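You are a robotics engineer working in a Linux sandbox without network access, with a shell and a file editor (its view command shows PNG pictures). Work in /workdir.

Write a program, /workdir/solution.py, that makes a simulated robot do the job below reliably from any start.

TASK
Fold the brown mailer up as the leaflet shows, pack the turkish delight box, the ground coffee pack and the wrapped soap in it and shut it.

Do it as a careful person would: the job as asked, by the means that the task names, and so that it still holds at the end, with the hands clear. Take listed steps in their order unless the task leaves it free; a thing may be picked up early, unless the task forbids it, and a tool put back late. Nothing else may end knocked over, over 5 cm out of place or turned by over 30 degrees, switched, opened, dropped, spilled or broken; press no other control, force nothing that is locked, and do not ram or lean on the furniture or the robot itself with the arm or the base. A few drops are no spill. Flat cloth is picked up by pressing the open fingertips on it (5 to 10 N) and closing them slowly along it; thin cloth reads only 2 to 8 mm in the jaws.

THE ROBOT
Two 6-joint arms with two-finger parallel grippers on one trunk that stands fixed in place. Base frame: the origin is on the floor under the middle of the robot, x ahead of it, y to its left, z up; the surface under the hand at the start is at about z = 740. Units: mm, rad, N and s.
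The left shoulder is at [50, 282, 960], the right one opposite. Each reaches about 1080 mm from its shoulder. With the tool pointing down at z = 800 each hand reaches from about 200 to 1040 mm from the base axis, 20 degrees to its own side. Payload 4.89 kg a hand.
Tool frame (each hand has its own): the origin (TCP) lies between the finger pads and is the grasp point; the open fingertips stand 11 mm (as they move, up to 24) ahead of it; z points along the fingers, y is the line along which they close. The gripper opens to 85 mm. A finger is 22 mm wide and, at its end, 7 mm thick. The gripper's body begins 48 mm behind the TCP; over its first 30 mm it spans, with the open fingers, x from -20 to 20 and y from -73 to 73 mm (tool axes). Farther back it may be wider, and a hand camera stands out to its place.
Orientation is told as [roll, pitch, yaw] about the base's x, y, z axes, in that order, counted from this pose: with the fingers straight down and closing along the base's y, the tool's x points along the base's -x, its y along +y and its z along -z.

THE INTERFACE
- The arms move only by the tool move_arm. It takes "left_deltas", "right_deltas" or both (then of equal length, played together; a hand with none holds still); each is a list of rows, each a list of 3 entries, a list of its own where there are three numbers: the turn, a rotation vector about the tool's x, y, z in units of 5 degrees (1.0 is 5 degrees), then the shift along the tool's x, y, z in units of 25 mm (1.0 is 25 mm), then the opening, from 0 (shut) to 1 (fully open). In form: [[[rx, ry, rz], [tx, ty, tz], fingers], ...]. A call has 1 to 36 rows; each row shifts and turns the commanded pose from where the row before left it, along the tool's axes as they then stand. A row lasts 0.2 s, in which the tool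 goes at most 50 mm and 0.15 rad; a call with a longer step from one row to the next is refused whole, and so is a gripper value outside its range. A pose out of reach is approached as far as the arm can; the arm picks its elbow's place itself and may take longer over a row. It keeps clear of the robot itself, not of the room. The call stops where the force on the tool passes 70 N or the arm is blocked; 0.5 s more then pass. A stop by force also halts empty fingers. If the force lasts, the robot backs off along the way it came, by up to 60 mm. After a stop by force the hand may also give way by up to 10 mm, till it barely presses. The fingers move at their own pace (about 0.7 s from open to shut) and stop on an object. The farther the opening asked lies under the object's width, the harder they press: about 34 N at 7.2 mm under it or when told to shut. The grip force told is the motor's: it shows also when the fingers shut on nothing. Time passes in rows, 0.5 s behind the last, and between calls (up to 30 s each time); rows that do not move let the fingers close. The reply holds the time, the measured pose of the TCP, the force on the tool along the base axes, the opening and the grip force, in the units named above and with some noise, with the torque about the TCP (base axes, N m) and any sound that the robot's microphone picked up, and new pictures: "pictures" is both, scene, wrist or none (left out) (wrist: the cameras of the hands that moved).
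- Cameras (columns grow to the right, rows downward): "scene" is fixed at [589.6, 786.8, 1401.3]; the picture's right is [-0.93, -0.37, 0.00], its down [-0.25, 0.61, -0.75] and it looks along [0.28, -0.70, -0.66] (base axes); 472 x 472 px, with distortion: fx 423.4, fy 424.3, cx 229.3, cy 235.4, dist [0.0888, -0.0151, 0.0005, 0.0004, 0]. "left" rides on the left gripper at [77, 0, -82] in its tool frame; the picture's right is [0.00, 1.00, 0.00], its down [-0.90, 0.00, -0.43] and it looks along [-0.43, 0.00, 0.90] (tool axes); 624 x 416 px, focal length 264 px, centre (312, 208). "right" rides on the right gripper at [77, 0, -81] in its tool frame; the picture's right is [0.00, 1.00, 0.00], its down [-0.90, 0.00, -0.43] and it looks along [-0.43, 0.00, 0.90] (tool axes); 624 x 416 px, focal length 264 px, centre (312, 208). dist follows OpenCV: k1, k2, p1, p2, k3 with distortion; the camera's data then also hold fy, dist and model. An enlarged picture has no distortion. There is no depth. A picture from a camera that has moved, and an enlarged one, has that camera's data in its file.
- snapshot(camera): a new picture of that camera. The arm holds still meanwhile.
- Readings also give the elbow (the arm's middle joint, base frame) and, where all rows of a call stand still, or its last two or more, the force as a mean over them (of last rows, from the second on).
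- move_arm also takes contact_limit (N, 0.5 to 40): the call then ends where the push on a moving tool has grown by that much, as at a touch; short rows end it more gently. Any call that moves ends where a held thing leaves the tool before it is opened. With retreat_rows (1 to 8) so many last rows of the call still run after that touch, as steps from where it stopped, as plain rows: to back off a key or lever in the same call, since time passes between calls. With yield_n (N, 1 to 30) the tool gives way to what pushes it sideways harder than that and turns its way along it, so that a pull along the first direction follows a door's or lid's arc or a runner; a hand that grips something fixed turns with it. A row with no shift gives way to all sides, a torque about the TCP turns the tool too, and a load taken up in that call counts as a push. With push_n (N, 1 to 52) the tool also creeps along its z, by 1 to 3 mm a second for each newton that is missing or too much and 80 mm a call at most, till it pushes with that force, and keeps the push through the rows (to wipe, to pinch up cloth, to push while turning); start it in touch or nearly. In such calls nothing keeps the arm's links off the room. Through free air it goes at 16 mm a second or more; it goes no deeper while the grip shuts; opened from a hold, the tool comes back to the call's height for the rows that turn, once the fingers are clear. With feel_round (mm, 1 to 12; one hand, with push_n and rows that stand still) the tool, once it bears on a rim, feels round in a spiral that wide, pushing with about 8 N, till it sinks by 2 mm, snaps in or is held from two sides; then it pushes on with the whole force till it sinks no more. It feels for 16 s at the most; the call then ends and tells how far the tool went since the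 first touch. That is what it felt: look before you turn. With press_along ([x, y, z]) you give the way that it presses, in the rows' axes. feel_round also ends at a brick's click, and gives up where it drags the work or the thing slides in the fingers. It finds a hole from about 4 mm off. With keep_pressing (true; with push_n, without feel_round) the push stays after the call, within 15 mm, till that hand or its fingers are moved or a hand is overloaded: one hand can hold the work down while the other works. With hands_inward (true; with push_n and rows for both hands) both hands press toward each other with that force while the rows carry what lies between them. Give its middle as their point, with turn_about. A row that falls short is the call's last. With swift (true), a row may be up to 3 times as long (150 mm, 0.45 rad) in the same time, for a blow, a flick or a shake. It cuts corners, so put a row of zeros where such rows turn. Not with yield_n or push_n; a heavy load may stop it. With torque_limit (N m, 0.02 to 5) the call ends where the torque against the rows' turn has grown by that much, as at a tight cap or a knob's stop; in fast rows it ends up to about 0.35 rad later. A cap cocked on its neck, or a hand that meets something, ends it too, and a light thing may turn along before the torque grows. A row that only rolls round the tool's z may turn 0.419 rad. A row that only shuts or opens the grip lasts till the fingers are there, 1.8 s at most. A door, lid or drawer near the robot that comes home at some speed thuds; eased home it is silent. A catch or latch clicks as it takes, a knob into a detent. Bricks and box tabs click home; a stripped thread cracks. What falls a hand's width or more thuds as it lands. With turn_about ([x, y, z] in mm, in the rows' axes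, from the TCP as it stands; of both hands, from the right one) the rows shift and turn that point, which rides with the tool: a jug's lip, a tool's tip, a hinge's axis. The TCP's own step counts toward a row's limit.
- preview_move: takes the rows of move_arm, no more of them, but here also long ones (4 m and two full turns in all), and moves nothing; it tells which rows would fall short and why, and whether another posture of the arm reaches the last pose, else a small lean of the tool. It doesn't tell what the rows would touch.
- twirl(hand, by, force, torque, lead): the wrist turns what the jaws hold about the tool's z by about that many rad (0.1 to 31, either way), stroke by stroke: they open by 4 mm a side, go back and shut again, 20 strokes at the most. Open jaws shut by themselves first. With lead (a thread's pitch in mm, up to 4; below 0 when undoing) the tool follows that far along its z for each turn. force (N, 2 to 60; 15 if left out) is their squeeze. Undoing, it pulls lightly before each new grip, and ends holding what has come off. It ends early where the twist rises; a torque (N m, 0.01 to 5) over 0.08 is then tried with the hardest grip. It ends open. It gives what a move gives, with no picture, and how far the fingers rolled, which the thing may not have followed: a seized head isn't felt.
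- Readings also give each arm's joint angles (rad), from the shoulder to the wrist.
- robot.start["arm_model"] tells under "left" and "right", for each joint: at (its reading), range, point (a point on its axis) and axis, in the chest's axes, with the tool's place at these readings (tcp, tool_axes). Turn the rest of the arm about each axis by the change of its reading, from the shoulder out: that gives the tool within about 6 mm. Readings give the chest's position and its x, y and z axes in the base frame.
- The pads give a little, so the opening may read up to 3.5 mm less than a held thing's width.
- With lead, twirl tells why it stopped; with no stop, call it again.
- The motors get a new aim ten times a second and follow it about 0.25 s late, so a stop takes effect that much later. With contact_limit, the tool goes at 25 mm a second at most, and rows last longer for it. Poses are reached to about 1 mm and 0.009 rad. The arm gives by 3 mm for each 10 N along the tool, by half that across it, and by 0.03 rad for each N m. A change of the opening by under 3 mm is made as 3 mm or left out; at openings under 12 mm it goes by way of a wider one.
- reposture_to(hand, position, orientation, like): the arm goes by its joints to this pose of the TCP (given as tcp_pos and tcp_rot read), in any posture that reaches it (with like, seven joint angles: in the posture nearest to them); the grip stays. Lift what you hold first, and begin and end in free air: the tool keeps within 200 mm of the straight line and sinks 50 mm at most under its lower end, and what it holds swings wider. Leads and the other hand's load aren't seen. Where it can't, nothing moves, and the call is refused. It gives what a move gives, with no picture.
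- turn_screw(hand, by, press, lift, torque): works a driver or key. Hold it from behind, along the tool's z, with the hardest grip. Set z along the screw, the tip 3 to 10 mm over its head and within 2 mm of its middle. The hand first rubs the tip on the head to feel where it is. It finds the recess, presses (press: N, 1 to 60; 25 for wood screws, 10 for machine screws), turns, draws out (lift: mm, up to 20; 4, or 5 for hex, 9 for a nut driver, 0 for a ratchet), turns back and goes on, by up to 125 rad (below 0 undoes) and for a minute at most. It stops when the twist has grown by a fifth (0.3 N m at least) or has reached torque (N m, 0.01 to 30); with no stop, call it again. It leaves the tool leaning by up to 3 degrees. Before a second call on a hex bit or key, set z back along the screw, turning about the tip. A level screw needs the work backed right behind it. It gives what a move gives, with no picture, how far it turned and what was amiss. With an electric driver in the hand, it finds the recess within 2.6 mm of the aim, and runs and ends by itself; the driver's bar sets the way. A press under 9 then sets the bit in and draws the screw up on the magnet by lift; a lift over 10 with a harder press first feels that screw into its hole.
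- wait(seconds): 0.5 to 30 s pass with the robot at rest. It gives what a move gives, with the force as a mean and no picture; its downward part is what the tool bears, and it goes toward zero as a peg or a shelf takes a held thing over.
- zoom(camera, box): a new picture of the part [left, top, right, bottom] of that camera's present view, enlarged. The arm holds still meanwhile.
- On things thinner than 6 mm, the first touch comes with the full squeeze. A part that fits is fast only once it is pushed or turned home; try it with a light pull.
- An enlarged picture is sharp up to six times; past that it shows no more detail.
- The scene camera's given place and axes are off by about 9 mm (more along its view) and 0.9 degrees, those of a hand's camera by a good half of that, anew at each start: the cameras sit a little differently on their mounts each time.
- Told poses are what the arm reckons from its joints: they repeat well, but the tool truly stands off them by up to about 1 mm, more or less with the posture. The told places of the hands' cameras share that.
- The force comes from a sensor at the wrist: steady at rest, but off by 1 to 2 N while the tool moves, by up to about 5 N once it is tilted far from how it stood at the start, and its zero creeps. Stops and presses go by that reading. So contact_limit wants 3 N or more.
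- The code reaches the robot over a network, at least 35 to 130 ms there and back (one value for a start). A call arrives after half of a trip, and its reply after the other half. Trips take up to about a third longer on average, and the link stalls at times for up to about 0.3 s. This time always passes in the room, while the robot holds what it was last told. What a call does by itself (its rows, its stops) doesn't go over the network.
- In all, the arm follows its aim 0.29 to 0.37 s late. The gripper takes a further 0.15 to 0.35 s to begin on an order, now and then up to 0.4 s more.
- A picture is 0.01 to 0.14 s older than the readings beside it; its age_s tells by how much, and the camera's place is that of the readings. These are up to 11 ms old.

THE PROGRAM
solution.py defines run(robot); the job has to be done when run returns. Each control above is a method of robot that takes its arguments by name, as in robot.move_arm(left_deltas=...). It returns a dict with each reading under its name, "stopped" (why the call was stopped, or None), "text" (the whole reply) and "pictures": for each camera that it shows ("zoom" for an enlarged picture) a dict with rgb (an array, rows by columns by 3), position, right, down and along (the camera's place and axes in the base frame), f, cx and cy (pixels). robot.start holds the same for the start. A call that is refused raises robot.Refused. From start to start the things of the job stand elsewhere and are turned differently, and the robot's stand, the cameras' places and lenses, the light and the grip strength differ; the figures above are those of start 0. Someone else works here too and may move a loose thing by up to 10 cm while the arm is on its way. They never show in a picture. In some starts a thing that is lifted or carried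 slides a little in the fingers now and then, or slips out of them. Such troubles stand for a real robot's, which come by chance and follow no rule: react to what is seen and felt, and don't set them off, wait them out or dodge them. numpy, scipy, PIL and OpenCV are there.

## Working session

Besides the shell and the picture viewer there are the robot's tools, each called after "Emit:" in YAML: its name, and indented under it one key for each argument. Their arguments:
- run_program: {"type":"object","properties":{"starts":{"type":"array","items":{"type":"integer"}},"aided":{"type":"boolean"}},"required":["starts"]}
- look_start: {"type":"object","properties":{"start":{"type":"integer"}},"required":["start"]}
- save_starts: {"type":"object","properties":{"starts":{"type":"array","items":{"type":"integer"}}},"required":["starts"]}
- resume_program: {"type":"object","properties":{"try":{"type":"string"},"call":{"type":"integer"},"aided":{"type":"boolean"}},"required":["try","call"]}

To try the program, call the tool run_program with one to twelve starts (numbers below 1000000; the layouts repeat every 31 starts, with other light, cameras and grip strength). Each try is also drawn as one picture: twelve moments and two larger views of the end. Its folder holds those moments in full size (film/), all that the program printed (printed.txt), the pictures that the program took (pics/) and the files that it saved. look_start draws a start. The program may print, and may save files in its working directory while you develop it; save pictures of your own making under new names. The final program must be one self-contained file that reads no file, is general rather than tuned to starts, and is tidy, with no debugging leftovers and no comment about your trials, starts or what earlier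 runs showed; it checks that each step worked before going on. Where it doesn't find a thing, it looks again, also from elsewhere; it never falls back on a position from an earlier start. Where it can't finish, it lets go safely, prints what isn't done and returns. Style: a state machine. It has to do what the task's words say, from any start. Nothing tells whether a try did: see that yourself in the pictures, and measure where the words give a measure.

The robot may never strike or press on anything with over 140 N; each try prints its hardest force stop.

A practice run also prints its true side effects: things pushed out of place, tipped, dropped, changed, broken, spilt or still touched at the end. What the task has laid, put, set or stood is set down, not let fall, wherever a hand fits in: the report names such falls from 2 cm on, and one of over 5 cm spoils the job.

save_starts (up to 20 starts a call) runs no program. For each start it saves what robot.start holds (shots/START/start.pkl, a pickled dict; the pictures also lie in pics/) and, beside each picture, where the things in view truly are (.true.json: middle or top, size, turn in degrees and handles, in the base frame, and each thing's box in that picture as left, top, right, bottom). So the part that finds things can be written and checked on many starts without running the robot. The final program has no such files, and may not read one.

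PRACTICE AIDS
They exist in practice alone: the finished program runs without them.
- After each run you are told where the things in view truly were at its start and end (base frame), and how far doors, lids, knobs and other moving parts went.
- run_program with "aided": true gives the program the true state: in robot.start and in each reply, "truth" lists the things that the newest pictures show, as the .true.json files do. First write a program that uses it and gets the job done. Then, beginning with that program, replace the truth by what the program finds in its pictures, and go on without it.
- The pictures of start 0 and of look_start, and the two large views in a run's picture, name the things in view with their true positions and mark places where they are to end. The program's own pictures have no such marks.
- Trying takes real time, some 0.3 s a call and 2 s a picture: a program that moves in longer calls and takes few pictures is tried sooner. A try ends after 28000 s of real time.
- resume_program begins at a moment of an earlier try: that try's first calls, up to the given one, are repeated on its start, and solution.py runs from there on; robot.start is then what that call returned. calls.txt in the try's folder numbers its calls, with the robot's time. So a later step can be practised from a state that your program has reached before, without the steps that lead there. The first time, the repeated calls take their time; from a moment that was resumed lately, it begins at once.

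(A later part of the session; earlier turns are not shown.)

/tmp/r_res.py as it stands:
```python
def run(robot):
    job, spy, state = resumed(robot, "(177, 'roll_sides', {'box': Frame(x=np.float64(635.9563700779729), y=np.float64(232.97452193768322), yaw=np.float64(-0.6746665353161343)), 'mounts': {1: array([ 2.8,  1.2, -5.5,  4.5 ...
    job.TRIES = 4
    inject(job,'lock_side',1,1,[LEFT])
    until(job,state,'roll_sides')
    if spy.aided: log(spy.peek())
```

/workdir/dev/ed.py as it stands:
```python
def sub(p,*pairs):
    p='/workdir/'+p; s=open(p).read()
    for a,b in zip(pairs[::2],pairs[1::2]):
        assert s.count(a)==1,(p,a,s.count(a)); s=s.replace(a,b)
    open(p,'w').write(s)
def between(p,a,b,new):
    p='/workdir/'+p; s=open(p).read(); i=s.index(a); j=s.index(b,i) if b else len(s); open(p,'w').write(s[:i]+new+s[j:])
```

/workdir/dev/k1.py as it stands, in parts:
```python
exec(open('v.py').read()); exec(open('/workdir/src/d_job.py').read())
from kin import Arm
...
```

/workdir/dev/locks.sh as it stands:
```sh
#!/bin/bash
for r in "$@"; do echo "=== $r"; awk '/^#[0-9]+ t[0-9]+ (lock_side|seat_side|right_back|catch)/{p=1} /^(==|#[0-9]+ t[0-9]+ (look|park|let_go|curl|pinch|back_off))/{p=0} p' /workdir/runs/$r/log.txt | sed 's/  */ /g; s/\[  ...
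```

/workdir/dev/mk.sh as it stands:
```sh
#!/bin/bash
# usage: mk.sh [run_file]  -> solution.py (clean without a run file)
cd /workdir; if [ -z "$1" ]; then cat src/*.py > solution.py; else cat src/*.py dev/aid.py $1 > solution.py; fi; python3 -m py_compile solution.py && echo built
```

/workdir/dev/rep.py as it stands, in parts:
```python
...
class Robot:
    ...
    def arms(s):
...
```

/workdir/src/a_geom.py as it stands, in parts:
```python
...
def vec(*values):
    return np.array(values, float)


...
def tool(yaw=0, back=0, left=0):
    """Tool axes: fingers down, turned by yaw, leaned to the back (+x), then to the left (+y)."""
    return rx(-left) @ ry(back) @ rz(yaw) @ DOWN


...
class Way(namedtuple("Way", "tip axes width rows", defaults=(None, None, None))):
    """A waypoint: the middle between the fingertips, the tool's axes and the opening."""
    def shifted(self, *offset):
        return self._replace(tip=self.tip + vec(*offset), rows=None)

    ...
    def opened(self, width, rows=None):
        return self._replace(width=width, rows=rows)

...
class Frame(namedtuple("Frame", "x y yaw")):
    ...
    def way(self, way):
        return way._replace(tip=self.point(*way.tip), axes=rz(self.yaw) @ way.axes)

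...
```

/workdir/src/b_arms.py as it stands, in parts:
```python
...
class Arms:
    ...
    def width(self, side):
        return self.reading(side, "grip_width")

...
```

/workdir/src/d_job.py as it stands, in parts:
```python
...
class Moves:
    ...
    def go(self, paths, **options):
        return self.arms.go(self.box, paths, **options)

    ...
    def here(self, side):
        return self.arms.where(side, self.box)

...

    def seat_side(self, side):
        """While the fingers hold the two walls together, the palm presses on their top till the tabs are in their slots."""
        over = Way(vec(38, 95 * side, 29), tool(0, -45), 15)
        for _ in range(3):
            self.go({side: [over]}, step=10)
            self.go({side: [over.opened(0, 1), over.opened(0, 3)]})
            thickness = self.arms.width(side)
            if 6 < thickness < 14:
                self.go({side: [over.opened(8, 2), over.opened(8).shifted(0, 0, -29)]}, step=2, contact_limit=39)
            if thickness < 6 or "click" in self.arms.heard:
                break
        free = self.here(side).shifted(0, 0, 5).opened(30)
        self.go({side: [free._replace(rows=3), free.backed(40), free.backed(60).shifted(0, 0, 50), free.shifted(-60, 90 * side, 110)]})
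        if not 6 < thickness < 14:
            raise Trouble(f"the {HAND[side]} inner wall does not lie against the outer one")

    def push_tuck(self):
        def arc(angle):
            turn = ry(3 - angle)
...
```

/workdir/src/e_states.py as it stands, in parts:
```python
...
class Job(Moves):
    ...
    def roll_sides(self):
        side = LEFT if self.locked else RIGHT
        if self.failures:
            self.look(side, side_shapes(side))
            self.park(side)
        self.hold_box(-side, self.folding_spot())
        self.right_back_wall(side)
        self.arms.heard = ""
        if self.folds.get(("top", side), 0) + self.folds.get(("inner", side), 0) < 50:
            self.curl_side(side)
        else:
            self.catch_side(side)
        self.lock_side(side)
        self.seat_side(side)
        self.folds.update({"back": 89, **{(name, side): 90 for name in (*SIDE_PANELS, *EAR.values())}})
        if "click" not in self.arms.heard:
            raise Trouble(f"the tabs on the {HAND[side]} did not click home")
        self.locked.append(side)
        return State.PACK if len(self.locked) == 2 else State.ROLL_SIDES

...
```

```bash
cd /workdir; for s in 53 62; do echo "-- $s"; grep -B5 -A1 "slipped" runs/037_start$s/log.txt | sed 's/  */ /g; s/; the commanded.*//' | cut -c1-150; done; awk '/== pack/{p=1} /== crease/{p=0} p' runs/037_start62/log.txt | grep -E "GOOD|TROUBLE|==|slide|set_down" | sed 's/  */ /g' | cut -c1-100;  for s in 53 54 55 56 57 58 59 60 61 62 63; do echo "--- $s $(grep -E 'TEXT' runs/037_start$s/log.txt | grep -v -E 'click|held thing left|changed by as much' | sed 's/  */ /g' | cut -c1-150 | head -4) $(grep -E "SEE" runs/037_start$s/log.txt | awk '{for(i=1;i<=NF;i++) if($i=="score") print $(i+1)}' | sort -n | uniq | head -3 | tr '\n'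 ' ') $(grep SEE runs/037_start$s/log.txt | tail -1 | cut -d' ' -f7-)"; done
```

```text
-- 53
#143 t316 grasp r:[ 21. -270.5 12.4] e[0.5 0.1 0.4] F[-0.8 -0.5 -0.3] w74.1
 GOOD #144 turkish delight box (708.2,-122.0,89.9) score 0.121
#145 t318 grasp r:[ 20.7 -270.5 12.4] e[0.2 0.1 0.4] F[-0.9 -0.7 -1.2] w51.9
 TEXT stopped in row 1 (right hand): the held thing left the tool
#146 t320 pick r:[ 20.2 -270.3 49.9] e[0. 0. 0.] F[-0.8 -0.9 -1.2] w48.0
TROUBLE Trouble('the turkish delight box slipped out of the right hand')
#147 t322 back_off r:[ 19.7 -318.5 203.2] e[-0.5 -0.2 0.7] F[-1.2 -0.3 -1.6] w59.6
--
#158 t342 grasp r:[ 24.9 -273.1 12.1] e[ 0.9 -0.2 0.1] F[-0.4 -1.1 -0.9] w74.1
 GOOD #159 turkish delight box (710.6,-122.5,89.4) score 0.128
#160 t344 grasp r:[ 24.8 -272.9 12. ] e[ 0.8 0.1 -0. ] F[-1.5 -0.7 -1.3] w51.9
 TEXT stopped in row 1 (right hand): the held thing left the tool
#161 t346 pick r:[ 24.4 -273.2 50.7] e[0. 0. 0.] F[-0.8 -0.4 -1.2] w48.0
TROUBLE Trouble('the turkish delight box slipped out of the right hand')
#162 t348 back_off r:[ 24.5 -321.1 203.4] e[0.1 0.1 0.1] F[-0.5 -0. -1.4] w60.1
-- 62
#215 t464 grasp r:[ 144.1 -265.8 12.1] e[ 0.8 -0.4 0.1] F[-0.6 0. 0.3] w82.5
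 GOOD #216 wrapped soap (834.9,-115.4,0.4) score 0.138
#217 t466 grasp r:[ 144.1 -266. 12.2] e[ 0.8 -0.5 0.2] F[ 0.8 0.3 -0.6] w60.0
 TEXT stopped in row 1 (right hand): the held thing left the tool
#218 t468 pick r:[ 144. -265.1 50. ] e[0. 0. 0.] F[0.1 0.3 0.4] w54.3
TROUBLE Trouble('the wrapped soap slipped out of the right hand')
#219 t470 back_off r:[ 141. -294.4 202.8] e[-0.4 0.2 0.3] F[ 0.2 0.4 -0.1] w66.3
== pack at call 134 t313
#135 t316 slide r:[-62. -44.6 27.2] e[-0.1 0.2 -0. ] F[-0.2 0.5 0. ] w2.7
 GOOD #140 turkish delight box (710.1,-120.7,-89.8) score 0.240
 GOOD #140 ground coffee pack (776.3,-215.2,0.1) score 0.257
 GOOD #140 wrapped soap (834.4,-115.1,0.2) score 0.230
 GOOD #142 turkish delight box (700.5,-154.4,89.7) score 0.190
TROUBLE Trouble('the turkish delight box is no longer where it was')
== pack at call 144 t337
 GOOD #146 turkish delight box None score 0.000
 GOOD #148 turkish delight box None score 0.000
 GOOD #150 turkish delight box (687.4,-202.5,85.5) score 0.243
 GOOD #150 ground coffee pack (776.2,-214.8,0.0) score 0.262
 GOOD #150 wrapped soap (833.2,-115.2,0.8) score 0.233
 GOOD #152 turkish delight box (686.9,-200.6,85.5) score 0.213
 GOOD #155 turkish delight box (686.9,-200.7,85.6) score 0.164
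#157 t359 slide_off_rim r:[ 26.8 -335.1 17.5] e[-0.2 0.1 -1. ] F[ 0.3 -0.2 -0.3] w51.9
 GOOD #161 turkish delight box (720.1,-187.1,-94.7) score 0.217
 GOOD #161 ground coffee pack (779.3,-215.0,-0.7) score 0.245
 GOOD #161 wrapped soap (833.6,-114.8,0.7) score 0.241
 GOOD #163 ground coffee pack (778.8,-215.2,-1.5) score 0.222
 GOOD #166 ground coffee pack (777.8,-215.6,-1.4) score 0.154
#169 t380 set_down r:[ 128. -364.1 46.7] e[ 0.1 0.6 -0.3] F[ 0.4 0.3 -0.1] w69.9
#170 t382 set_down r:[ 128.1 -364. 9.4] e[0.2 0.7 0.4] F[-0.5 0.2 -0.1] w69.9
 GOOD #174 turkish delight box (719.4,-187.8,85.4) score 0.234
 GOOD #174 ground coffee pack (820.2,-214.4,-1.4) score 0.251
 GOOD #174 wrapped soap (834.5,-114.7,0.4) score 0.237
 GOOD #176 turkish delight box (719.5,-186.7,85.6) score 0.205
 GOOD #179 turkish delight box (719.9,-186.2,85.6) score 0.169
 GOOD #189 turkish delight box (694.1,195.7,0.6) score 0.179
== pack at call 189 t0
 GOOD #193 ground coffee pack (819.6,-214.5,-1.2) score 0.252
 GOOD #193 wrapped soap (833.2,-115.0,0.3) score 0.238
 GOOD #195 ground coffee pack (819.6,-215.0,-1.4) score 0.233
 GOOD #198 ground coffee pack (818.4,-214.4,-2.1) score 0.157
 GOOD #208 ground coffee pack (716.9,119.9,0.2) score 0.178
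== pack at call 208 t0
 GOOD #211 wrapped soap (834.1,-115.2,0.3) score 0.249
 GOOD #213 wrapped soap (835.4,-115.3,0.6) score 0.244
 GOOD #216 wrapped soap (834.9,-115.4,0.4) score 0.138
TROUBLE Trouble('the wrapped soap slipped out of the right hand')
== pack at call 220 t472
 GOOD #222 wrapped soap None score 0.000
 GOOD #224 wrapped soap None score 0.000
 GOOD #226 wrapped soap (830.6,-113.5,2.9) score 0.230
 GOOD #228 wrapped soap (832.0,-113.7,2.4) score 0.248
 GOOD #231 wrapped soap (830.9,-114.0,2.3) score 0.157
 GOOD #241 wrapped soap (666.8,122.4,0.4) score 0.158
--- 53  0.111 0.116 0.120  score 0.154 0.5s LID=93 TF=90
--- 54  0.116 0.118 0.136  score 0.177 0.6s LID=89 TF=94
--- 55  0.109 0.129 0.136  score 0.169 0.6s LID=92 TF=92
--- 56  0.112 0.126 0.134  score 0.182 0.6s LID=90 TF=85
--- 57  0.104 0.114 0.119  score 0.164 0.7s LID=92 TF=91
--- 58  0.098 0.125 0.130  score 0.163 0.8s LID=93 TF=92
--- 59  0.099 0.122 0.123  score 0.145 0.7s LID=89 TF=94
--- 60  0.122 0.134 0.138  score 0.179 0.8s LID=92 TF=89
--- 61  0.109 0.130 0.138  score 0.159 0.8s LID=89 TF=92
--- 62  0.100 0.107 0.130  score 0.173 1.1s LID=93 TF=105
--- 63  0.121 0.133 0.136  score 0.170 0.7s LID=92 TF=91
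```

```bash
cd /workdir; cat dev/res.sh; cat runs/035_start65/calls.txt | sed -n 106,114p | cut -c1-200; cut -c1-60 runs/035_start65/states.txt | head -12; for r in 036_start43 036_start44 036_start45 036_start49 036_start52 037_start56 036_start47 037_start53; do echo $r; grep -A1 -E "seat_side" runs/$r/log.txt | grep -E "seat_side|TEXT" | sed 's/  */ /g; s/; the commanded.*//; s/: the force.*//' | awk '{printf "%s |", $0} END{print ""}' | sed 's/seat_side //g; s/t[0-9]* //g' | cut -c1-700; done
```

```text
#!/bin/bash
# usage: res.sh RUN CALL [python lines run instead of job.run(state)]
cd /workdir; python3 - "$@" <<'P'
import sys
run,call=sys.argv[1:3]; body=sys.argv[3] if len(sys.argv)>3 else 'job.run(state)'
line=[l for l in open(f'runs/{run}/states.txt') if l.startswith(f'({call},')][0].strip()
import re,pickle
exec(open('dev/v.py').read())
w=[d['white'] for d in pickle.load(open(f'runs/{run}/data.pkl','rb')) if d['kind']=='view'][-1]
line=re.sub(r"'white': array\(.*?\)",f"'white': array({w.tolist()})",line)
open('/tmp/r_res.py','w').write(f"def run(robot):\n    job, spy, state = resumed(robot, {line!r}, override=False)\n    job.TRIES = 4\n"+''.join('    '+l+'\n' for l in body.split('\n'))+"    if spy.aided: log(spy.peek())\n")
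P
dev/mk.sh /tmp/r_res.py
106 238.7 s move_arm
107 240.9 s move_arm
108 243.0 s move_arm
109 244.5 s move_arm
110 246.4 s move_arm
111 250.9 s move_arm
112 253.4 s move_arm
113 255.9 s move_arm
114 259.2 s move_arm
(0, 'survey', {'box': None, 'mounts': {1: array([0., 0., 0.,
(16, 'raise_back', {'box': Frame(x=np.float64(801.8810814684
(36, 'stand_back', {'box': Frame(x=np.float64(738.3727609405
(46, 'stand_front', {'box': Frame(x=np.float64(738.078947981
(63, 'fold_ears', {'box': Frame(x=np.float64(743.31302306508
(81, 'fold_ears', {'box': Frame(x=np.float64(739.47156603236
(100, 'roll_sides', {'box': Frame(x=np.float64(737.387943184
(112, 'roll_sides', {'box': Frame(x=np.float64(737.387943184
(133, 'pack', {'box': Frame(x=np.float64(739.416790262421), 
(154, 'pack', {'box': Frame(x=np.float64(740.7752310777682),
(172, 'pack', {'box': Frame(x=np.float64(740.5299524765617),
(190, 'crease_tuck', {'box': Frame(x=np.float64(740.55091090
036_start43
#109 r:[ 38.5 -94.9 29.4] e[0.5 0.1 0.4] F[ 1.3 -0.8 0.9] w14.0 |#110 r:[ 38.1 -94.2 28.6] e[ 0.1 0.8 -0.4] F[0.7 1.4 0.4] w9.2 | TEXT heard: click, click | stopped in row 17 (righhand) |#111 r:[ 38.3 -94.1 22.4] e[0. 0. 0.] F[ 1. -1.8 2.4] w9.7 |#112 r:[ -21.1 -184.8 137.3] e[ 0.6 -0.7 -0.1] F[ 1.4 -0.8 0.5] w29.9 |#130 l:[37.6 94.1 29. ] e[-0.4 -0.9 0. ] F[-2.1 -2.3 1. ] w14.7 |#131 l:[37.4 95.1 29.5] e[-0.6 0.1 0.5] F[-1.9 -3.2 0.9] w9.2 | TEXT heard: click, click | stopped in row 16 (lefhand) |#132 l:[36.9 94.7 21.3] e[0. 0. 0.] F[-2.2 -2.4 4.7] w9.7 |#133 l:[-24.1 185.6 134.4] e[-1. 0.8 -1.9] F[-1. -0.3 1.3] w29.9 |
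036_start44
#110 r:[ 37.9 -95.5 29.1] e[-0.1 -0.5 0.1] F[-2.5 0.7 1.7] w14.0 |#111 r:[ 37.9 -94.5 29.1] e[-0.1 0.5 0.1] F[-1.8 2.4 1.3] w9.7 | TEXT stopped in row 17 (righhand) |#112 r:[ 38.1 -94.4 23.3] e[0. 0. 0.] F[-1.7 1.8 2.7] w9.7 |#113 r:[ -19.4 -185.7 138.3] e[ 2.5 -1.3 0. ] F[-1.5 0.9 1.2] w29.7 |#132 l:[37.8 94.2 28.9] e[-0.2 -0.8 -0.1] F[-0.4 0.5 -0.3] w14.0 |#133 l:[37.7 94.3 29. ] e[-0.3 -0.7 0. ] F[-1.3 1.2 0.3] w9.2 | TEXT heard: click, click | stopped in row 16 (lefhand) |#134 l:[38. 94.8 22.6] e[0. 0. 0.] F[-0.9 0. 4.5] w9.7 |#135 l:[-22.8 185.4 136.6] e[-0.8 0.6 -1. ] F[-1.3 0.9 -0.2] w30.5 |
036_start45
#114 r:[ 39.4 -95.3 29.5] e[ 1.4 -0.3 0.5] F[-0.4 -1.3 0.1] w15.6 |#115 r:[ 39.4 -95.5 29.5] e[ 1.4 -0.5 0.5] F[-0.1 -1.5 -0.3] w9.4 | TEXT heard: click, click | stopped in row 17 (righhand) |#116 r:[ 40. -95.6 24.1] e[0. 0. 0.] F[ 1.1 -1.2 1.1] w9.8 |#117 r:[ -18.6 -185.3 138.7] e[ 1.5 0.3 -0.3] F[-0.1 -0.3 -0.5] w30.0 |#137 l:[37.8 95. 29.1] e[-0.2 -0. 0.1] F[ 1.2 -2.5 0.9] w16.0 |#138 l:[37.5 94.5 29.3] e[-0.5 -0.5 0.3] F[ 0.2 -5.6 1.5] w9.8 | TEXT stopped in row 16 (lefhand) |#139 l:[38.3 94. 23.6] e[0. 0. 0.] F[ 3.3 -4.2 2.7] w9.8 |#140 l:[-20.1 184.9 138.5] e[ 1.6 0.9 -0.1] F[ 1.7 -3.5 0.7] w30.4 |
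036_start49
#109 r:[ 38.5 -95. 29.2] e[ 0.5 -0. 0.2] F[3.6 0.1 0.4] w15.1 |#110 r:[ 38.4 -95.1 29.6] e[ 0.4 -0.1 0.6] F[4.6 1.1 1.2] w9.1 | TEXT heard: click, click | stopped in row 17 (righhand) |#111 r:[ 39.1 -94.6 23.7] e[0. 0. 0.] F[5.3 0.6 3.7] w9.6 |#112 r:[ -19.1 -185.6 139. ] e[ 1.9 -1. 0.3] F[4.1 0. 0.3] w30.5 |#130 l:[38.6 94.5 29.6] e[ 0.6 -0.5 0.6] F[ 1.1 -1.2 2.3] w15.6 |#131 l:[38.8 94.3 30. ] e[ 0.8 -0.7 1. ] F[-1.7 -2. 6.7] w9.1 | TEXT heard: click, click | stopped in row 16 (lefhand) |#132 l:[38.2 94.5 21.3] e[0. 0. 0.] F[ 0.4 -1.4 8. ] w9.6 |#133 l:[-23.3 185. 135. ] e[-1.5 0.5 -1.2] F[ 0.9 -0.7 2.4] w30.0 |
036_start52
#118 r:[ 38.7 -95. 28.9] e[ 0.7 0. -0.1] F[-1. -0.6 -1.1] w14.7 |#119 r:[ 38.6 -95. 29.2] e[ 0.6 -0. 0.2] F[-1.2 -0.5 -1.6] w9.1 | TEXT heard: click, click | stopped in row 17 (righhand) |#120 r:[ 38.5 -95.1 22.7] e[0. 0. 0.] F[-0.6 -0.4 -0.1] w9.4 |#121 r:[ -20.6 -185.4 137.4] e[ 0.9 -0.3 -0.3] F[-1.2 -1.3 -1. ] w30.4 |#139 l:[38.5 95.4 29.1] e[0.5 0.4 0.1] F[ 1.4 -0.8 2. ] w14.3 |#140 l:[38. 94.9 29.3] e[ 0. -0.1 0.3] F[ 1.5 -4. 1.8] w9.1 | TEXT heard: click, click | stopped in row 16 (lefhand) |#141 l:[37.7 94.9 20.9] e[0. 0. 0.] F[-0.7 -3.6 4. ] w9.4 |#142 l:[-24.1 185.1 134.4] e[-1.8 0.3 -1.5] F[2. 0. 1.4] w29.7 |
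037_start56
#114 r:[ 38.2 -95.1 29.3] e[ 0.2 -0.1 0.3] F[-1.7 1.5 0. ] w15.7 |#115 r:[ 38.1 -95.1 29.3] e[ 0.1 -0.1 0.3] F[-1.3 2.3 -0.6] w9.3 | TEXT heard: click, click | stopped in row 17 (righhand) |#116 r:[ 38.9 -94.9 23. ] e[0. 0. 0.] F[-1.6 2.7 -0.3] w9.6 |#117 r:[ -20.8 -185.3 137.8] e[ 0.3 -0.4 -0.2] F[-1.3 1.5 -0.2] w30.1 |#135 l:[38.3 94.8 29.6] e[ 0.3 -0.2 0.6] F[-2.3 -0.5 1.1] w14.1 |#136 l:[38. 94.5 29.8] e[ 0. -0.5 0.8] F[-1.1 -3.1 1.1] w9.3 | TEXT heard: click, click | stopped in row 16 (lefhand) |#137 l:[38. 93.9 23.2] e[0. 0. 0.] F[-2.7 -1.9 5.9] w9.6 |#138 l:[-21.5 185. 138.3] e[0.5 1.2 0.1] F[-1.9 -0.9 1.3] w30.4 |
036_start47
#109 r:[ 38. -93.2 29.9] e[0. 1.8 0.9] F[0.5 3.2 1. ] w16.3 |#110 r:[ 38.8 -94.5 30.4] e[0.8 0.5 1.4] F[1.9 1.5 4.2] w9.6 | TEXT heard: click, click | stopped in row 17 (righhand) |#111 r:[ 37.6 -94.3 21.2] e[0. 0. 0.] F[-0. -1.4 4.8] w9.6 |#112 r:[ -23. -184.4 134.1] e[-0.6 -0.1 -2.1] F[1.6 0.9 1. ] w30.4 |#130 l:[37. 92.4 29.5] e[-1. -2.6 0.5] F[-7. -6.3 2.3] w16.3 | TEXT stopped in row 1 (lefhand): the held thing lefthe tool |#132 l:[37.5 94.3 29.9] e[-0.5 -0.7 0.9] F[-5.9 -1.5 2. ] w9.2 | TEXT heard: click, click | stopped in row 16 (lefhand) |#133 l:[38. 94.9 21.7] e[0. 0. 0.] F[-2.9 -1. 2.7] w9.6 |#134 l:[-23.4 185.1 136. ] e[-1.4 0.2 -0.7] F[-4.1 0.1 -1.1] w30.0 |
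037_start53
#109 r:[ 37.3 -93.5 29.4] e[-0.7 1.5 0.4] F[-0.8 6.3 2.2] w16.4 |#110 r:[ 38. -94.9 30.3] e[-0. 0.1 1.3] F[0. 1.5 3.7] w9.2 | TEXT heard: click, click | stopped in row 17 (righhand) |#111 r:[ 38.8 -95.1 21.2] e[0. 0. 0.] F[2.2 1.7 4.9] w9.7 |#112 r:[ -23.2 -185.6 134.9] e[-2. -0.6 -1.3] F[2.2 1.9 0.2] w30.0 |#130 l:[36.6 92.5 30.2] e[-1.4 -2.5 1.2] F[-4.2 -5.7 4.9] w15.5 |#131 l:[37.6 94.2 29.8] e[-0.4 -0.8 0.8] F[-3.8 -3.1 3.7] w9.7 | TEXT heard: click, click | stopped in row 16 (lefhand) |#132 l:[38.8 94.8 21.6] e[0. 0. 0.] F[ 0.1 -1.8 5.9] w9.7 |#133 l:[-22.2 186.2 134. ] e[-1. 1.5 -2.7] F[ 0.7 -0.8 1.8] w30.4 |
```

```bash
cd /workdir; dev/res.sh 035_start65 112 'A = job.arms; side = RIGHT
def pk(t):
    spy.snapshot(camera="right"); spy.snapshot(camera="left"); spy.snapshot(camera="scene"); log("PK", t, {k: spy.truth[k]["now"] for k in ("right wall top", "right inner wall", "right outer wall", "right front ear", "right back ear") if k in spy.truth})
pk("start")
over = Way(vec(38, 95 * side, 29), tool(0, -45), 15)
free = over.opened(30)
job.go({side: [free.backed(60).shifted(0, 0, 50), free.backed(40), free, over]}, step=20)
pk("over")
job.go({side: [over.shifted(0, 0, -29)]}, step=2, contact_limit=39)
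pk("39 open")
job.go({side: [over]})
opt = dict(press_along=(A.aim[side].axes.T @ vec(0, 0, -1)).tolist())
job.go({side: [over.shifted(0, 0, -5)._replace(rows=2), over.shifted(0, 0, -5)._replace(rows=10)]}, push_n=44, **opt)
pk("44")
job.go({side: [over.shifted(0, 0, -5)._replace(rows=12)]}, push_n=52, **opt)
pk("52")
A.unpress(side, 10)
pk("lifted")'
```

```text
built
```

Emit:
resume_program:
  try: "035_start65"
  call: 112
  aided: true

```text
start 65: the program ran to its end; ended at 272 s after 32 calls; force stops 0; side effects: parcel front is still touched; parcel right roll is still touched; picture: runs/038_start65/film.png
truly, at the start (base frame, mm): brown mailer middle [802.0, 314.0, 741.0], turned -97.0 degrees; turkish delight box middle [810.0, -20.0, 755.0], turned -90.0 degrees; brown mailer inside top [805.0, 314.0, 743.0], turned -97.0 degrees; ground coffee pack middle [875.0, -115.0, 754.0], turned -90.0 degrees; wrapped soap middle [935.0, -15.0, 754.0], turned -90.0 degrees; brown mailer right front ear middle [695.0, 205.0, 741.0], turned to -0.0 degrees (shut 90.0, open 0.0); brown mailer front wall middle [710.0, 326.0, 741.0], turned to 0.0 degrees (shut 90.0, open 0.0); brown mailer left front ear middle [726.0, 447.0, 741.0], turned to -0.0 degrees (shut 90.0, open 0.0); brown mailer right outer wall middle [785.0, 185.0, 741.0], turned to 0.0 degrees (shut 90.0, open 0.0); brown mailer right wall top middle [781.0, 151.0, 741.0], turned to 0.0 degrees (shut 90.0, open 0.0); brown mailer right inner wall middle [776.0, 117.0, 741.0], turned to 0.0 degrees (shut 90.0, open 0.0)
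truly, at the end (base frame, mm): brown mailer middle [740.0, 310.0, 742.0], turned -90.0 degrees; turkish delight box middle [810.0, -20.0, 755.0], turned -90.0 degrees; ground coffee pack middle [875.0, -115.0, 754.0], turned -90.0 degrees; wrapped soap middle [935.0, -15.0, 754.0], turned -90.0 degrees; brown mailer right back ear middle [775.0, 215.0, 773.0], turned to 90.0 degrees (shut 90.0, open 0.0); brown mailer right outer wall middle [740.0, 212.0, 773.0], turned to 90.4 degrees (shut 90.0, open 0.0); brown mailer right inner wall middle [740.0, 218.0, 773.0], turned to 85.8 degrees (shut 90.0, open 0.0); brown mailer right wall top middle [740.0, 215.0, 804.0], turned to 94.1 degrees (shut 90.0, open 0.0); brown mailer right front ear middle [705.0, 215.0, 772.0], turned to 90.0 degrees (shut 90.0, open 0.0); brown mailer left front ear middle [705.0, 407.0, 772.0], turned to 84.6 degrees (shut 90.0, open 0.0); brown mailer front wall middle [678.0, 310.0, 773.0], turned to 89.6 degrees (shut 90.0, open 0.0); brown mailer right lid wing middle [804.0, 199.0, 865.0], turned to 1.3 degrees (shut 90.0, open 0.0); brown mailer back wall middle [802.0, 310.0, 773.0], turned to 88.1 degrees (shut 90.0, open 0.0); brown mailer left back ear middle [775.0, 408.0, 773.0], turned to 81.8 degrees (shut 90.0, open 0.0); brown mailer left outer wall middle [740.0, 440.0, 742.0], turned to 0.7 degrees (shut 90.0, open 0.0); brown mailer left wall top middle [740.0, 475.0, 743.0], turned to 0.5 degrees (shut 90.0, open 0.0)
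truly, parts that move: brown mailer right front ear turns from 90 (shut) to 0 (open) degrees: -0 at the start, -73.3 to 164.9 on the way, 90 at the end; brown mailer front wall turns from 90 (shut) to 0 (open) degrees: 0 at the start, -0.4 to 161.5 on the way, 89.6 at the end; brown mailer left front ear turns from 90 (shut) to 0 (open) degrees: -0 at the start, -73.3 to 162.5 on the way, 84.6 at the end; brown mailer right outer wall turns from 90 (shut) to 0 (open) degrees: 0 at the start, 0 to 90.4 on the way, 90.4 at the end; brown mailer right wall top turns from 90 (shut) to 0 (open) degrees: 0 at the start, 0 to 99.3 on the way, 94.1 at the end; brown mailer right inner wall turns from 90 (shut) to 0 (open) degrees: 0 at the start, -0.1 to 110.3 on the way, 85.8 at the end; brown mailer right back ear turns from 90 (shut) to 0 (open) degrees: 0 at the start, -76 to 157.4 on the way, 90 at the end; brown mailer left outer wall turns from 90 (shut) to 0 (open) degrees: 0 at the start, -0.4 to 13.2 on the way, 0.7 at the end
```

```bash
cd /workdir; sed 's/  */ /g; s/; the commanded.*//' runs/038_start65/log.txt | grep -v "^ *(" | cut -c1-200; awk '{print}' runs/038_start65/calls.txt | tail -32 | grep move_arm
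```

```text
PK start {'right wall top': 80.7, 'right outer wall': 89.6, 'right front ear': 89.6}
#117 t258 run r:[ 38.7 -96.2 29. ] e[ 0.7 -1.2 -0. ] F[ 1.1 0.1 -0.6] w15.3
PK over {'right wall top': 80.7, 'right inner wall': 98.5, 'right outer wall': 89.6, 'right front ear': 89.5, 'right back ear': 89.5}
#122 t262 run r:[ 37.8 -94.3 20.4] e[-0.2 0.7 20.4] F[-2.3 -1.6 35.1] w15.3
PK 39 open {'right wall top': 93.8, 'right inner wall': 86.6, 'right outer wall': 90.4, 'right front ear': 90.0, 'right back ear': 90.0}
#127 t263 run r:[ 38.2 -96. 27.2] e[ 0.2 -1. -1.8] F[ 0.7 -0.3 -0.3] w15.3
#129 t266 run r:[ 37.1 -94.3 19.9] e[-0.9 0.7 -4.1] F[-3.2 -2.7 43.7] w15.3
PK 44 {'right wall top': 94.0, 'right inner wall': 85.9, 'right outer wall': 90.4, 'right front ear': 90.0, 'right back ear': 90.1}
#134 t270 run r:[ 36.9 -94. 19.5] e[-1.1 1. -4.5] F[-2.8 -2.2 52. ] w15.3
PK 52 {'right wall top': 94.1, 'right inner wall': 85.8, 'right outer wall': 90.4, 'right front ear': 90.1, 'right back ear': 90.0}
#139 t272 unpress r:[ 37.4 -94.1 20.2] e[ -0.6 0.9 -13.8] F[-1.3 -1.4 36.1] w15.3
PK lifted {'right wall top': 94.1, 'right inner wall': 85.8, 'right outer wall': 90.4, 'right front ear': 90.0, 'right back ear': 90.0}
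117 257.6 s move_arm
122 261.7 s move_arm
127 263.0 s move_arm
129 266.1 s move_arm
134 269.6 s move_arm
139 271.5 s move_arm
```

```bash
cd /workdir; cat > /tmp/a.py <<'E'
exec(open('/workdir/dev/ed.py').read())
s=open('src/d_job.py').read()
a=s.index('    def seat_side('); b=s.index('        free = self.here(side).shifted(0, 0, 5).opened(30)')
new='''    def seat_side(self, side):
        """The palm presses on the two walls' top: while the fingers hold them together till the tabs click, then without them."""
        def press(way):
            self.go({side: [way._replace(rows=2), way.shifted(0, 0, -29)]}, step=2, contact_limit=39)
        over = Way(vec(38, 95 * side, 29), tool(0, -45), 15)
        for _ in range(3):
            self.go({side: [over]}, step=10)
            self.go({side: [over.opened(0, 1), over.opened(0, 3)]})
            thickness = self.arms.width(side)
            if thickness < 6:
                break
            if thickness < 14:
                press(over.opened(8))
                if "click" in self.arms.heard:
                    self.go({side: [over._replace(rows=3)]})
                    press(over)
                    break
'''
open('src/d_job.py','w').write(s[:a]+new+s[b:])
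E
python3 /tmp/a.py; grep -n -A26 "def seat_side" src/d_job.py; grep -n -A12 "^class Way" src/a_geom.py
```

```text
216:    def seat_side(self, side):
217-        """The palm presses on the two walls' top: while the fingers hold them together till the tabs click, then without them."""
218-        def press(way):
219-            self.go({side: [way._replace(rows=2), way.shifted(0, 0, -29)]}, step=2, contact_limit=39)
220-        over = Way(vec(38, 95 * side, 29), tool(0, -45), 15)
221-        for _ in range(3):
222-            self.go({side: [over]}, step=10)
223-            self.go({side: [over.opened(0, 1), over.opened(0, 3)]})
224-            thickness = self.arms.width(side)
225-            if thickness < 6:
226-                break
227-            if thickness < 14:
228-                press(over.opened(8))
229-                if "click" in self.arms.heard:
230-                    self.go({side: [over._replace(rows=3)]})
231-                    press(over)
232-                    break
233-        free = self.here(side).shifted(0, 0, 5).opened(30)
234-        self.go({side: [free._replace(rows=3), free.backed(40), free.backed(60).shifted(0, 0, 50), free.shifted(-60, 90 * side, 110)]})
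235-        if not 6 < thickness < 14:
236-            raise Trouble(f"the {HAND[side]} inner wall does not lie against the outer one")
237-
238-    def push_tuck(self):
239-        def arc(angle):
240-            turn = ry(3 - angle)
241-            point = LID_HINGE + ry(3) @ vec(0, -68, 118.9) + turn @ vec(1.5, 0, 44)
242-            return touching(point, turn @ vec(1, 0, 0), tool(0, ramp(angle, (0, 120), (8, -12)), 20))
62:class Way(namedtuple("Way", "tip axes width rows", defaults=(None, None, None))):
63-    """A waypoint: the middle between the fingertips, the tool's axes and the opening."""
64-
65-    def shifted(self, *offset):
66-        return self._replace(tip=self.tip + vec(*offset), rows=None)
67-
68-    def backed(self, distance):
69-        return self.shifted(*(-distance * self.axes[:, 2]))
70-
71-    def opened(self, width, rows=None):
72-        return self._replace(width=width, rows=rows)
73-
74-    def turned(self, turn, pivot):
```

```bash
cd /workdir; cat > /tmp/a.py <<'E'
exec(open('/workdir/dev/ed.py').read())
sub('src/d_job.py','        free = self.here(side).shifted(0, 0, 5).opened(30)\n','        free = over.opened(30)\n')
E
python3 /tmp/a.py; dev/mk.sh; cp solution.py dev/clean_v2.py; head -30 solution.py; grep -c "" solution.py; grep -n -i -E "truth|open\(|pickle|debug|start [0-9]|trial|aided" solution.py
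```

```text
built
import re
from collections import namedtuple
from enum import Enum

import cv2
import numpy as np
from scipy import ndimage
from scipy.optimize import minimize
from scipy.spatial import cKDTree
from scipy.spatial.transform import Rotation

TABLE = 740.0
LEFT, RIGHT = 1, -1
HAND = {LEFT: "left", RIGHT: "right"}
DOWN = np.diag([-1.0, 1.0, -1.0])


# ---------------------------------------------------------------- geometry

def vec(*values):
    return np.array(values, float)


def sin(degrees):
    return np.sin(np.radians(degrees))


def cos(degrees):
    return np.cos(np.radians(degrees))

1307
528:    values = climb(lambda trial: fit(Frame(*trial[:3]), dict(zip(angles, trial[3:]))).sum(),
545:        values = climb(lambda trial: score(trial, blur), values, (1, 1, 0.3, 1, 1, 1, 3, 3, 3))
```

```bash
cd /workdir; python3 - <<'E'
p='src/a_geom.py'; s=open(p).read()
doc='''"""Folds the brown mailer from its flat blank, packs the three goods in it and shuts it.

Lengths are in mm and angles in degrees; heights count from the table. The mailer's frame lies in the
middle of its base, with x toward the lid and y to the left. Card springs back, so each crease is bent
past its final angle.
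"""

'''
open(p,'w').write(doc+s)
E
dev/mk.sh; cp solution.py dev/clean_v2.py; sed -n 38,128p solution.py
```

```text
built

def about(axis, degrees):
    return cv2.Rodrigues(np.radians(degrees) * vec(*axis))[0]


def rx(degrees):
    return about((1, 0, 0), degrees)


def ry(degrees):
    return about((0, 1, 0), degrees)


def rz(degrees):
    return about((0, 0, 1), degrees)


def tool(yaw=0, back=0, left=0):
    """Tool axes: fingers down, turned by yaw, leaned to the back (+x), then to the left (+y)."""
    return rx(-left) @ ry(back) @ rz(yaw) @ DOWN


def ramp(value, knots, levels):
    return float(np.interp(value, knots, levels))


def tip_ahead(width):
    """How far the fingertips stand ahead of the TCP at this opening."""
    return np.sqrt(57.5 ** 2 - (37 - (85 - width) / 2) ** 2) - 33


class Way(namedtuple("Way", "tip axes width rows", defaults=(None, None, None))):
    """A waypoint: the middle between the fingertips, the tool's axes and the opening."""

    def shifted(self, *offset):
        return self._replace(tip=self.tip + vec(*offset), rows=None)

    def backed(self, distance):
        return self.shifted(*(-distance * self.axes[:, 2]))

    def opened(self, width, rows=None):
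        return self._replace(width=width, rows=rows)

    def turned(self, turn, pivot):
        return Way(pivot + turn @ (self.tip - pivot), turn @ self.axes, self.width)


def touching(point, normal, axes, width=0):
    """The waypoint at which the shut fingertips just touch a face at this point."""
    corner = vec(11, 7 + width / 2, 0) * np.clip(-axes.T @ normal / 0.15, -1, 1)
    return Way(point - axes @ corner, axes, width)


class Frame(namedtuple("Frame", "x y yaw")):
    """A frame on the table. The mailer's has x towards the lid and y along the front wall."""

    @property
    def origin(self):
        return vec(self.x, self.y, TABLE)

    def point(self, *local):
        return self.origin + rz(self.yaw) @ vec(*local)

    def points(self, local):
        return self.origin + local @ rz(self.yaw).T

    def local(self, point):
        return (point - self.origin) @ rz(self.yaw)

    def child(self, x, y, yaw=0):
        return Frame(*self.point(x, y, 0)[:2], self.yaw + yaw)

    def distance(self, other):
        return np.linalg.norm(self.origin - other.origin)

    def near(self, other, distance, turn):
        return self.distance(other) < distance and abs(self.yaw - other.yaw) < turn

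    def way(self, way):
        return way._replace(tip=self.point(*way.tip), axes=rz(self.yaw) @ way.axes)

    def local_way(self, way):
        return Way(self.local(way.tip), rz(-self.yaw) @ way.axes, way.width)


ROOM = Frame(0.0, 0.0, 0.0)


class Trouble(Exception):
    """A step did not work."""
```

```bash
cd /workdir; sed -i 's/"""A frame on the table. The mailer.s has x towards the lid and y along the front wall."""/"""A frame on the table."""/' src/a_geom.py; dev/mk.sh; cp solution.py dev/clean_v2.py; grep -n "A frame on the table" solution.py
```

```text
built
92:    """A frame on the table."""
565:    """A frame on the table's front edge, where the grey floor gives way to wood."""
```

Emit:
run_program:
  starts: [66,67,68,69,70,71,72,73,95,96]

```text
start 66: the program ran to its end; ended at 497 s after 231 calls; force stops 0; side effects: none; picture: runs/039_start66/film.png
truly, at the start (base frame, mm): brown mailer middle [754.0, 233.0, 741.0], turned -102.0 degrees; turkish delight box middle [762.0, -202.0, 755.0], turned 2.0 degrees; brown mailer inside top [758.0, 232.0, 743.0], turned -102.0 degrees; ground coffee pack middle [854.0, -133.0, 754.0], turned 2.0 degrees; wrapped soap middle [751.0, -77.0, 754.0], turned 2.0 degrees; brown mailer front wall middle [663.0, 253.0, 741.0], turned to 0.0 degrees (shut 90.0, open 0.0); brown mailer left front ear middle [690.0, 372.0, 741.0], turned to -0.0 degrees (shut 90.0, open 0.0); brown mailer left outer wall middle [781.0, 360.0, 741.0], turned to 0.0 degrees (shut 90.0, open 0.0); brown mailer right front ear middle [639.0, 133.0, 741.0], turned to -0.0 degrees (shut 90.0, open 0.0); brown mailer left wall top middle [788.0, 394.0, 741.0], turned to 0.0 degrees (shut 90.0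, open 0.0); brown mailer left inner wall middle [795.0, 428.0, 741.0], turned to 0.0 degrees (shut 90.0, open 0.0); brown mailer right outer wall middle [727.0, 106.0, 741.0], turned to 0.0 degrees (shut 90.0, open 0.0); brown mailer back wall middle [845.0, 214.0, 741.0], turned to -0.0 degrees (shut 90.0, open 0.0); brown mailer left back ear middle [869.0, 334.0, 741.0], turned to 0.0 degrees (shut 90.0, open 0.0); brown mailer right wall top middle [719.0, 72.0, 741.0], turned to 0.0 degrees (shut 90.0, open 0.0); brown mailer right inner wall middle [712.0, 38.0, 741.0], turned to 0.0 degrees (shut 90.0, open 0.0)
truly, at the end (base frame, mm): brown mailer right wall top middle [692.0, 72.0, 804.0], turned to 92.2 degrees (shut 90.0, open 0.0); brown mailer left wall top middle [690.0, 263.0, 804.0], turned to 93.2 degrees (shut 90.0, open 0.0); brown mailer right outer wall middle [692.0, 69.0, 773.0], turned to 89.6 degrees (shut 90.0, open 0.0); brown mailer left outer wall middle [690.0, 266.0, 773.0], turned to 89.6 degrees (shut 90.0, open 0.0); brown mailer right lid wing middle [692.0, 80.0, 779.0], turned to 89.0 degrees (shut 90.0, open 0.0); brown mailer left lid wing middle [690.0, 255.0, 779.0], turned to 89.0 degrees (shut 90.0, open 0.0); brown mailer right inner wall middle [692.0, 76.0, 773.0], turned to 87.1 degrees (shut 90.0, open 0.0); brown mailer left inner wall middle [690.0, 259.0, 773.0], turned to 86.2 degrees (shut 90.0, open 0.0); brown mailer lid middle [691.0, 167.0, 802.0], turned to 91.0 degrees (shut 90.0, open 0.0); brown mailer front wall middle [629.0, 167.0, 773.0], turned to 89.2 degrees (shut 90.0, open 0.0); brown mailer tuck flap middle [632.0, 167.0, 772.0], turned to 88.6 degrees (shut 90.0, open 0.0); cream goods tray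 middle [804.0, -140.0, 747.0], turned 2.0 degrees; brown mailer back wall middle [752.0, 168.0, 773.0], turned to 91.2 degrees (shut 90.0, open 0.0)
truly, parts that move: brown mailer front wall turns from 90 (shut) to 0 (open) degrees: 0 at the start, -0.3 to 162.1 on the way, 89.2 at the end; brown mailer left front ear turns from 90 (shut) to 0 (open) degrees: -0 at the start, -76.1 to 164.4 on the way, 89.5 at the end; brown mailer left outer wall turns from 90 (shut) to 0 (open) degrees: 0 at the start, -0.2 to 90.4 on the way, 89.6 at the end; brown mailer right front ear turns from 90 (shut) to 0 (open) degrees: -0 at the start, -76.1 to 164.1 on the way, 89.5 at the end; brown mailer left wall top turns from 90 (shut) to 0 (open) degrees: 0 at the start, -0.7 to 99.5 on the way, 93.2 at the end; brown mailer left inner wall turns from 90 (shut) to 0 (open) degrees: 0 at the start, 0 to 107.3 on the way, 86.2 at the end; brown mailer right outer wall turns from 90 (shut) to 0 (open) degrees: 0 at the start, 0 to 90.4 on the way, 89.6 at the end; brown mailer back wall turns from 90 (shut) to 0 (open) degrees: -0 at the start, -0 to 162.2 on the way, 91.2 at the end
The mailer is folded, packed and shut.

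start 67: the program ran to its end; ended at 499 s after 230 calls; force stops 0; side effects: none; picture: runs/039_start67/film.png
truly, at the start (base frame, mm): brown mailer middle [690.0, 270.0, 741.0], turned -88.0 degrees; turkish delight box middle [685.0, -137.0, 755.0], turned -85.0 degrees; brown mailer inside top [694.0, 270.0, 743.0], turned -88.0 degrees; ground coffee pack middle [758.0, -227.0, 754.0], turned -85.0 degrees; wrapped soap middle [809.0, -122.0, 754.0], turned -85.0 degrees; brown mailer left outer wall middle [686.0, 400.0, 741.0], turned to 0.0 degrees (shut 90.0, open 0.0); brown mailer left wall top middle [684.0, 435.0, 741.0], turned to 0.0 degrees (shut 90.0, open 0.0); brown mailer left inner wall middle [683.0, 469.0, 741.0], turned to 0.0 degrees (shut 90.0, open 0.0); brown mailer left front ear middle [594.0, 390.0, 741.0], turned to -0.0 degrees (shut 90.0, open 0.0); brown mailer left back ear middle [778.0, 396.0, 741.0], turned to 0.0 degrees (shut 90.0, open 0.0); brown mailer front wall middle [597.0, 267.0, 741.0], turned to 0.0 degrees (shut 90.0, open 0.0); brown mailer back wall middle [783.0, 273.0, 741.0], turned to -0.0 degrees (shut 90.0, open 0.0); brown mailer left lid wing middle [872.0, 387.0, 741.0], turned to 0.0 degrees (shut 90.0, open 0.0); brown mailer lid middle [874.0, 276.0, 741.0], turned to -0.0 degrees (shut 90.0, open 0.0); brown mailer right outer wall middle [694.0, 140.0, 741.0], turned to 0.0 degrees (shut 90.0, open 0.0); brown mailer right front ear middle [602.0, 145.0, 741.0], turned to 0.0 degrees (shut 90.0, open 0.0)
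truly, at the end (base frame, mm): brown mailer right wall top middle [690.0, 62.0, 804.0], turned to 92.4 degrees (shut 90.0, open 0.0); brown mailer left wall top middle [687.0, 252.0, 804.0], turned to 93.2 degrees (shut 90.0, open 0.0); brown mailer right outer wall middle [690.0, 59.0, 773.0], turned to 89.6 degrees (shut 90.0, open 0.0); brown mailer left outer wall middle [687.0, 256.0, 773.0], turned to 89.6 degrees (shut 90.0, open 0.0); brown mailer right lid wing middle [690.0, 70.0, 780.0], turned to 89.0 degrees (shut 90.0, open 0.0); brown mailer left lid wing middle [687.0, 245.0, 780.0], turned to 89.0 degrees (shut 90.0, open 0.0); brown mailer right inner wall middle [690.0, 66.0, 773.0], turned to 86.9 degrees (shut 90.0, open 0.0); brown mailer left inner wall middle [687.0, 249.0, 773.0], turned to 86.1 degrees (shut 90.0, open 0.0); brown mailer lid middle [689.0, 157.0, 803.0], turned to 89.8 degrees (shut 90.0, open 0.0); cream goods tray middle [749.0, -177.0, 747.0], turned -85.0 degrees; brown mailer tuck flap middle [630.0, 156.0, 774.0], turned to 89.9 degrees (shut 90.0, open 0.0); brown mailer front wall middle [627.0, 156.0, 773.0], turned to 89.1 degrees (shut 90.0, open 0.0); brown mailer back wall middle [749.0, 158.0, 773.0], turned to 91.2 degrees (shut 90.0, open 0.0)
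truly, parts that move: brown mailer left outer wall turns from 90 (shut) to 0 (open) degrees: 0 at the start, -2.2 to 90.4 on the way, 89.6 at the end; brown mailer left wall top turns from 90 (shut) to 0 (open) degrees: 0 at the start, -0.8 to 99.3 on the way, 93.2 at the end; brown mailer left inner wall turns from 90 (shut) to 0 (open) degrees: 0 at the start, -0.1 to 104.5 on the way, 86.1 at the end; brown mailer left front ear turns from 90 (shut) to 0 (open) degrees: -0 at the start, -75.9 to 162.4 on the way, 89.5 at the end; brown mailer left back ear turns from 90 (shut) to 0 (open) degrees: 0 at the start, -77 to 158.3 on the way, 89.6 at the end; brown mailer front wall turns from 90 (shut) to 0 (open) degrees: 0 at the start, -0.1 to 162.1 on the way, 89.1 at the end; brown mailer back wall turns from 90 (shut) to 0 (open) degrees: -0 at the start, -0 to 162.3 on the way, 91.2 at the end; brown mailer left lid wing turns from 90 (shut) to 0 (open) degrees: 0 at the start, -2.1 to 95.3 on the way, 89 at the end
The mailer is folded, packed and shut.

start 68: the program ran to its end; ended at 499 s after 230 calls; force stops 0; side effects: none; picture: runs/039_start68/film.png
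truly, at the start (base frame, mm): brown mailer middle [751.0, 210.0, 741.0], turned -51.0 degrees; turkish delight box middle [772.0, -256.0, 755.0], turned 88.0 degrees; brown mailer inside top [754.0, 212.0, 743.0], turned -51.0 degrees; ground coffee pack middle [711.0, -159.0, 754.0], turned 88.0 degrees; wrapped soap middle [647.0, -256.0, 754.0], turned 88.0 degrees; brown mailer left front ear middle [602.0, 247.0, 741.0], turned to -0.0 degrees (shut 90.0, open 0.0); brown mailer left outer wall middle [668.0, 311.0, 741.0], turned to 0.0 degrees (shut 90.0, open 0.0); brown mailer left wall top middle [646.0, 338.0, 741.0], turned to 0.0 degrees (shut 90.0, open 0.0); brown mailer left inner wall middle [625.0, 364.0, 741.0], turned to 0.0 degrees (shut 90.0, open 0.0); brown mailer front wall middle [679.0, 151.0, 741.0], turned to 0.0 degrees (shut 90.0, open 0.0); brown mailer left back ear middle [744.0, 363.0, 741.0], turned to 0.0 degrees (shut 90.0, open 0.0); cream goods tray middle [714.0, -209.0, 747.0], turned 88.0 degrees; brown mailer back wall middle [823.0, 269.0, 741.0], turned to -0.0 degrees (shut 90.0, open 0.0); brown mailer right front ear middle [757.0, 57.0, 741.0], turned to -0.0 degrees (shut 90.0, open 0.0); brown mailer left lid wing middle [824.0, 413.0, 741.0], turned to 0.0 degrees (shut 90.0, open 0.0); brown mailer right outer wall middle [833.0, 109.0, 741.0], turned to 0.0 degrees (shut 90.0, open 0.0)
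truly, at the end (base frame, mm): brown mailer right wall top middle [690.0, 56.0, 804.0], turned to 92.1 degrees (shut 90.0, open 0.0); brown mailer left wall top middle [686.0, 246.0, 804.0], turned to 93.4 degrees (shut 90.0, open 0.0); brown mailer right outer wall middle [690.0, 52.0, 773.0], turned to 89.6 degrees (shut 90.0, open 0.0); brown mailer right lid wing middle [690.0, 63.0, 779.0], turned to 89.0 degrees (shut 90.0, open 0.0); brown mailer left outer wall middle [686.0, 249.0, 773.0], turned to 89.6 degrees (shut 90.0, open 0.0); brown mailer left lid wing middle [686.0, 238.0, 779.0], turned to 89.0 degrees (shut 90.0, open 0.0); brown mailer right inner wall middle [690.0, 59.0, 773.0], turned to 87.2 degrees (shut 90.0, open 0.0); brown mailer left inner wall middle [686.0, 242.0, 773.0], turned to 86.0 degrees (shut 90.0, open 0.0); brown mailer lid middle [688.0, 151.0, 803.0], turned to 90.5 degrees (shut 90.0, open 0.0); cream goods tray middle [714.0, -209.0, 747.0], turned 88.0 degrees; brown mailer tuck flap middle [629.0, 149.0, 773.0], turned to 89.1 degrees (shut 90.0, open 0.0); brown mailer front wall middle [626.0, 149.0, 773.0], turned to 89.1 degrees (shut 90.0, open 0.0); brown mailer back wall middle [749.0, 152.0, 773.0], turned to 91.2 degrees (shut 90.0, open 0.0)
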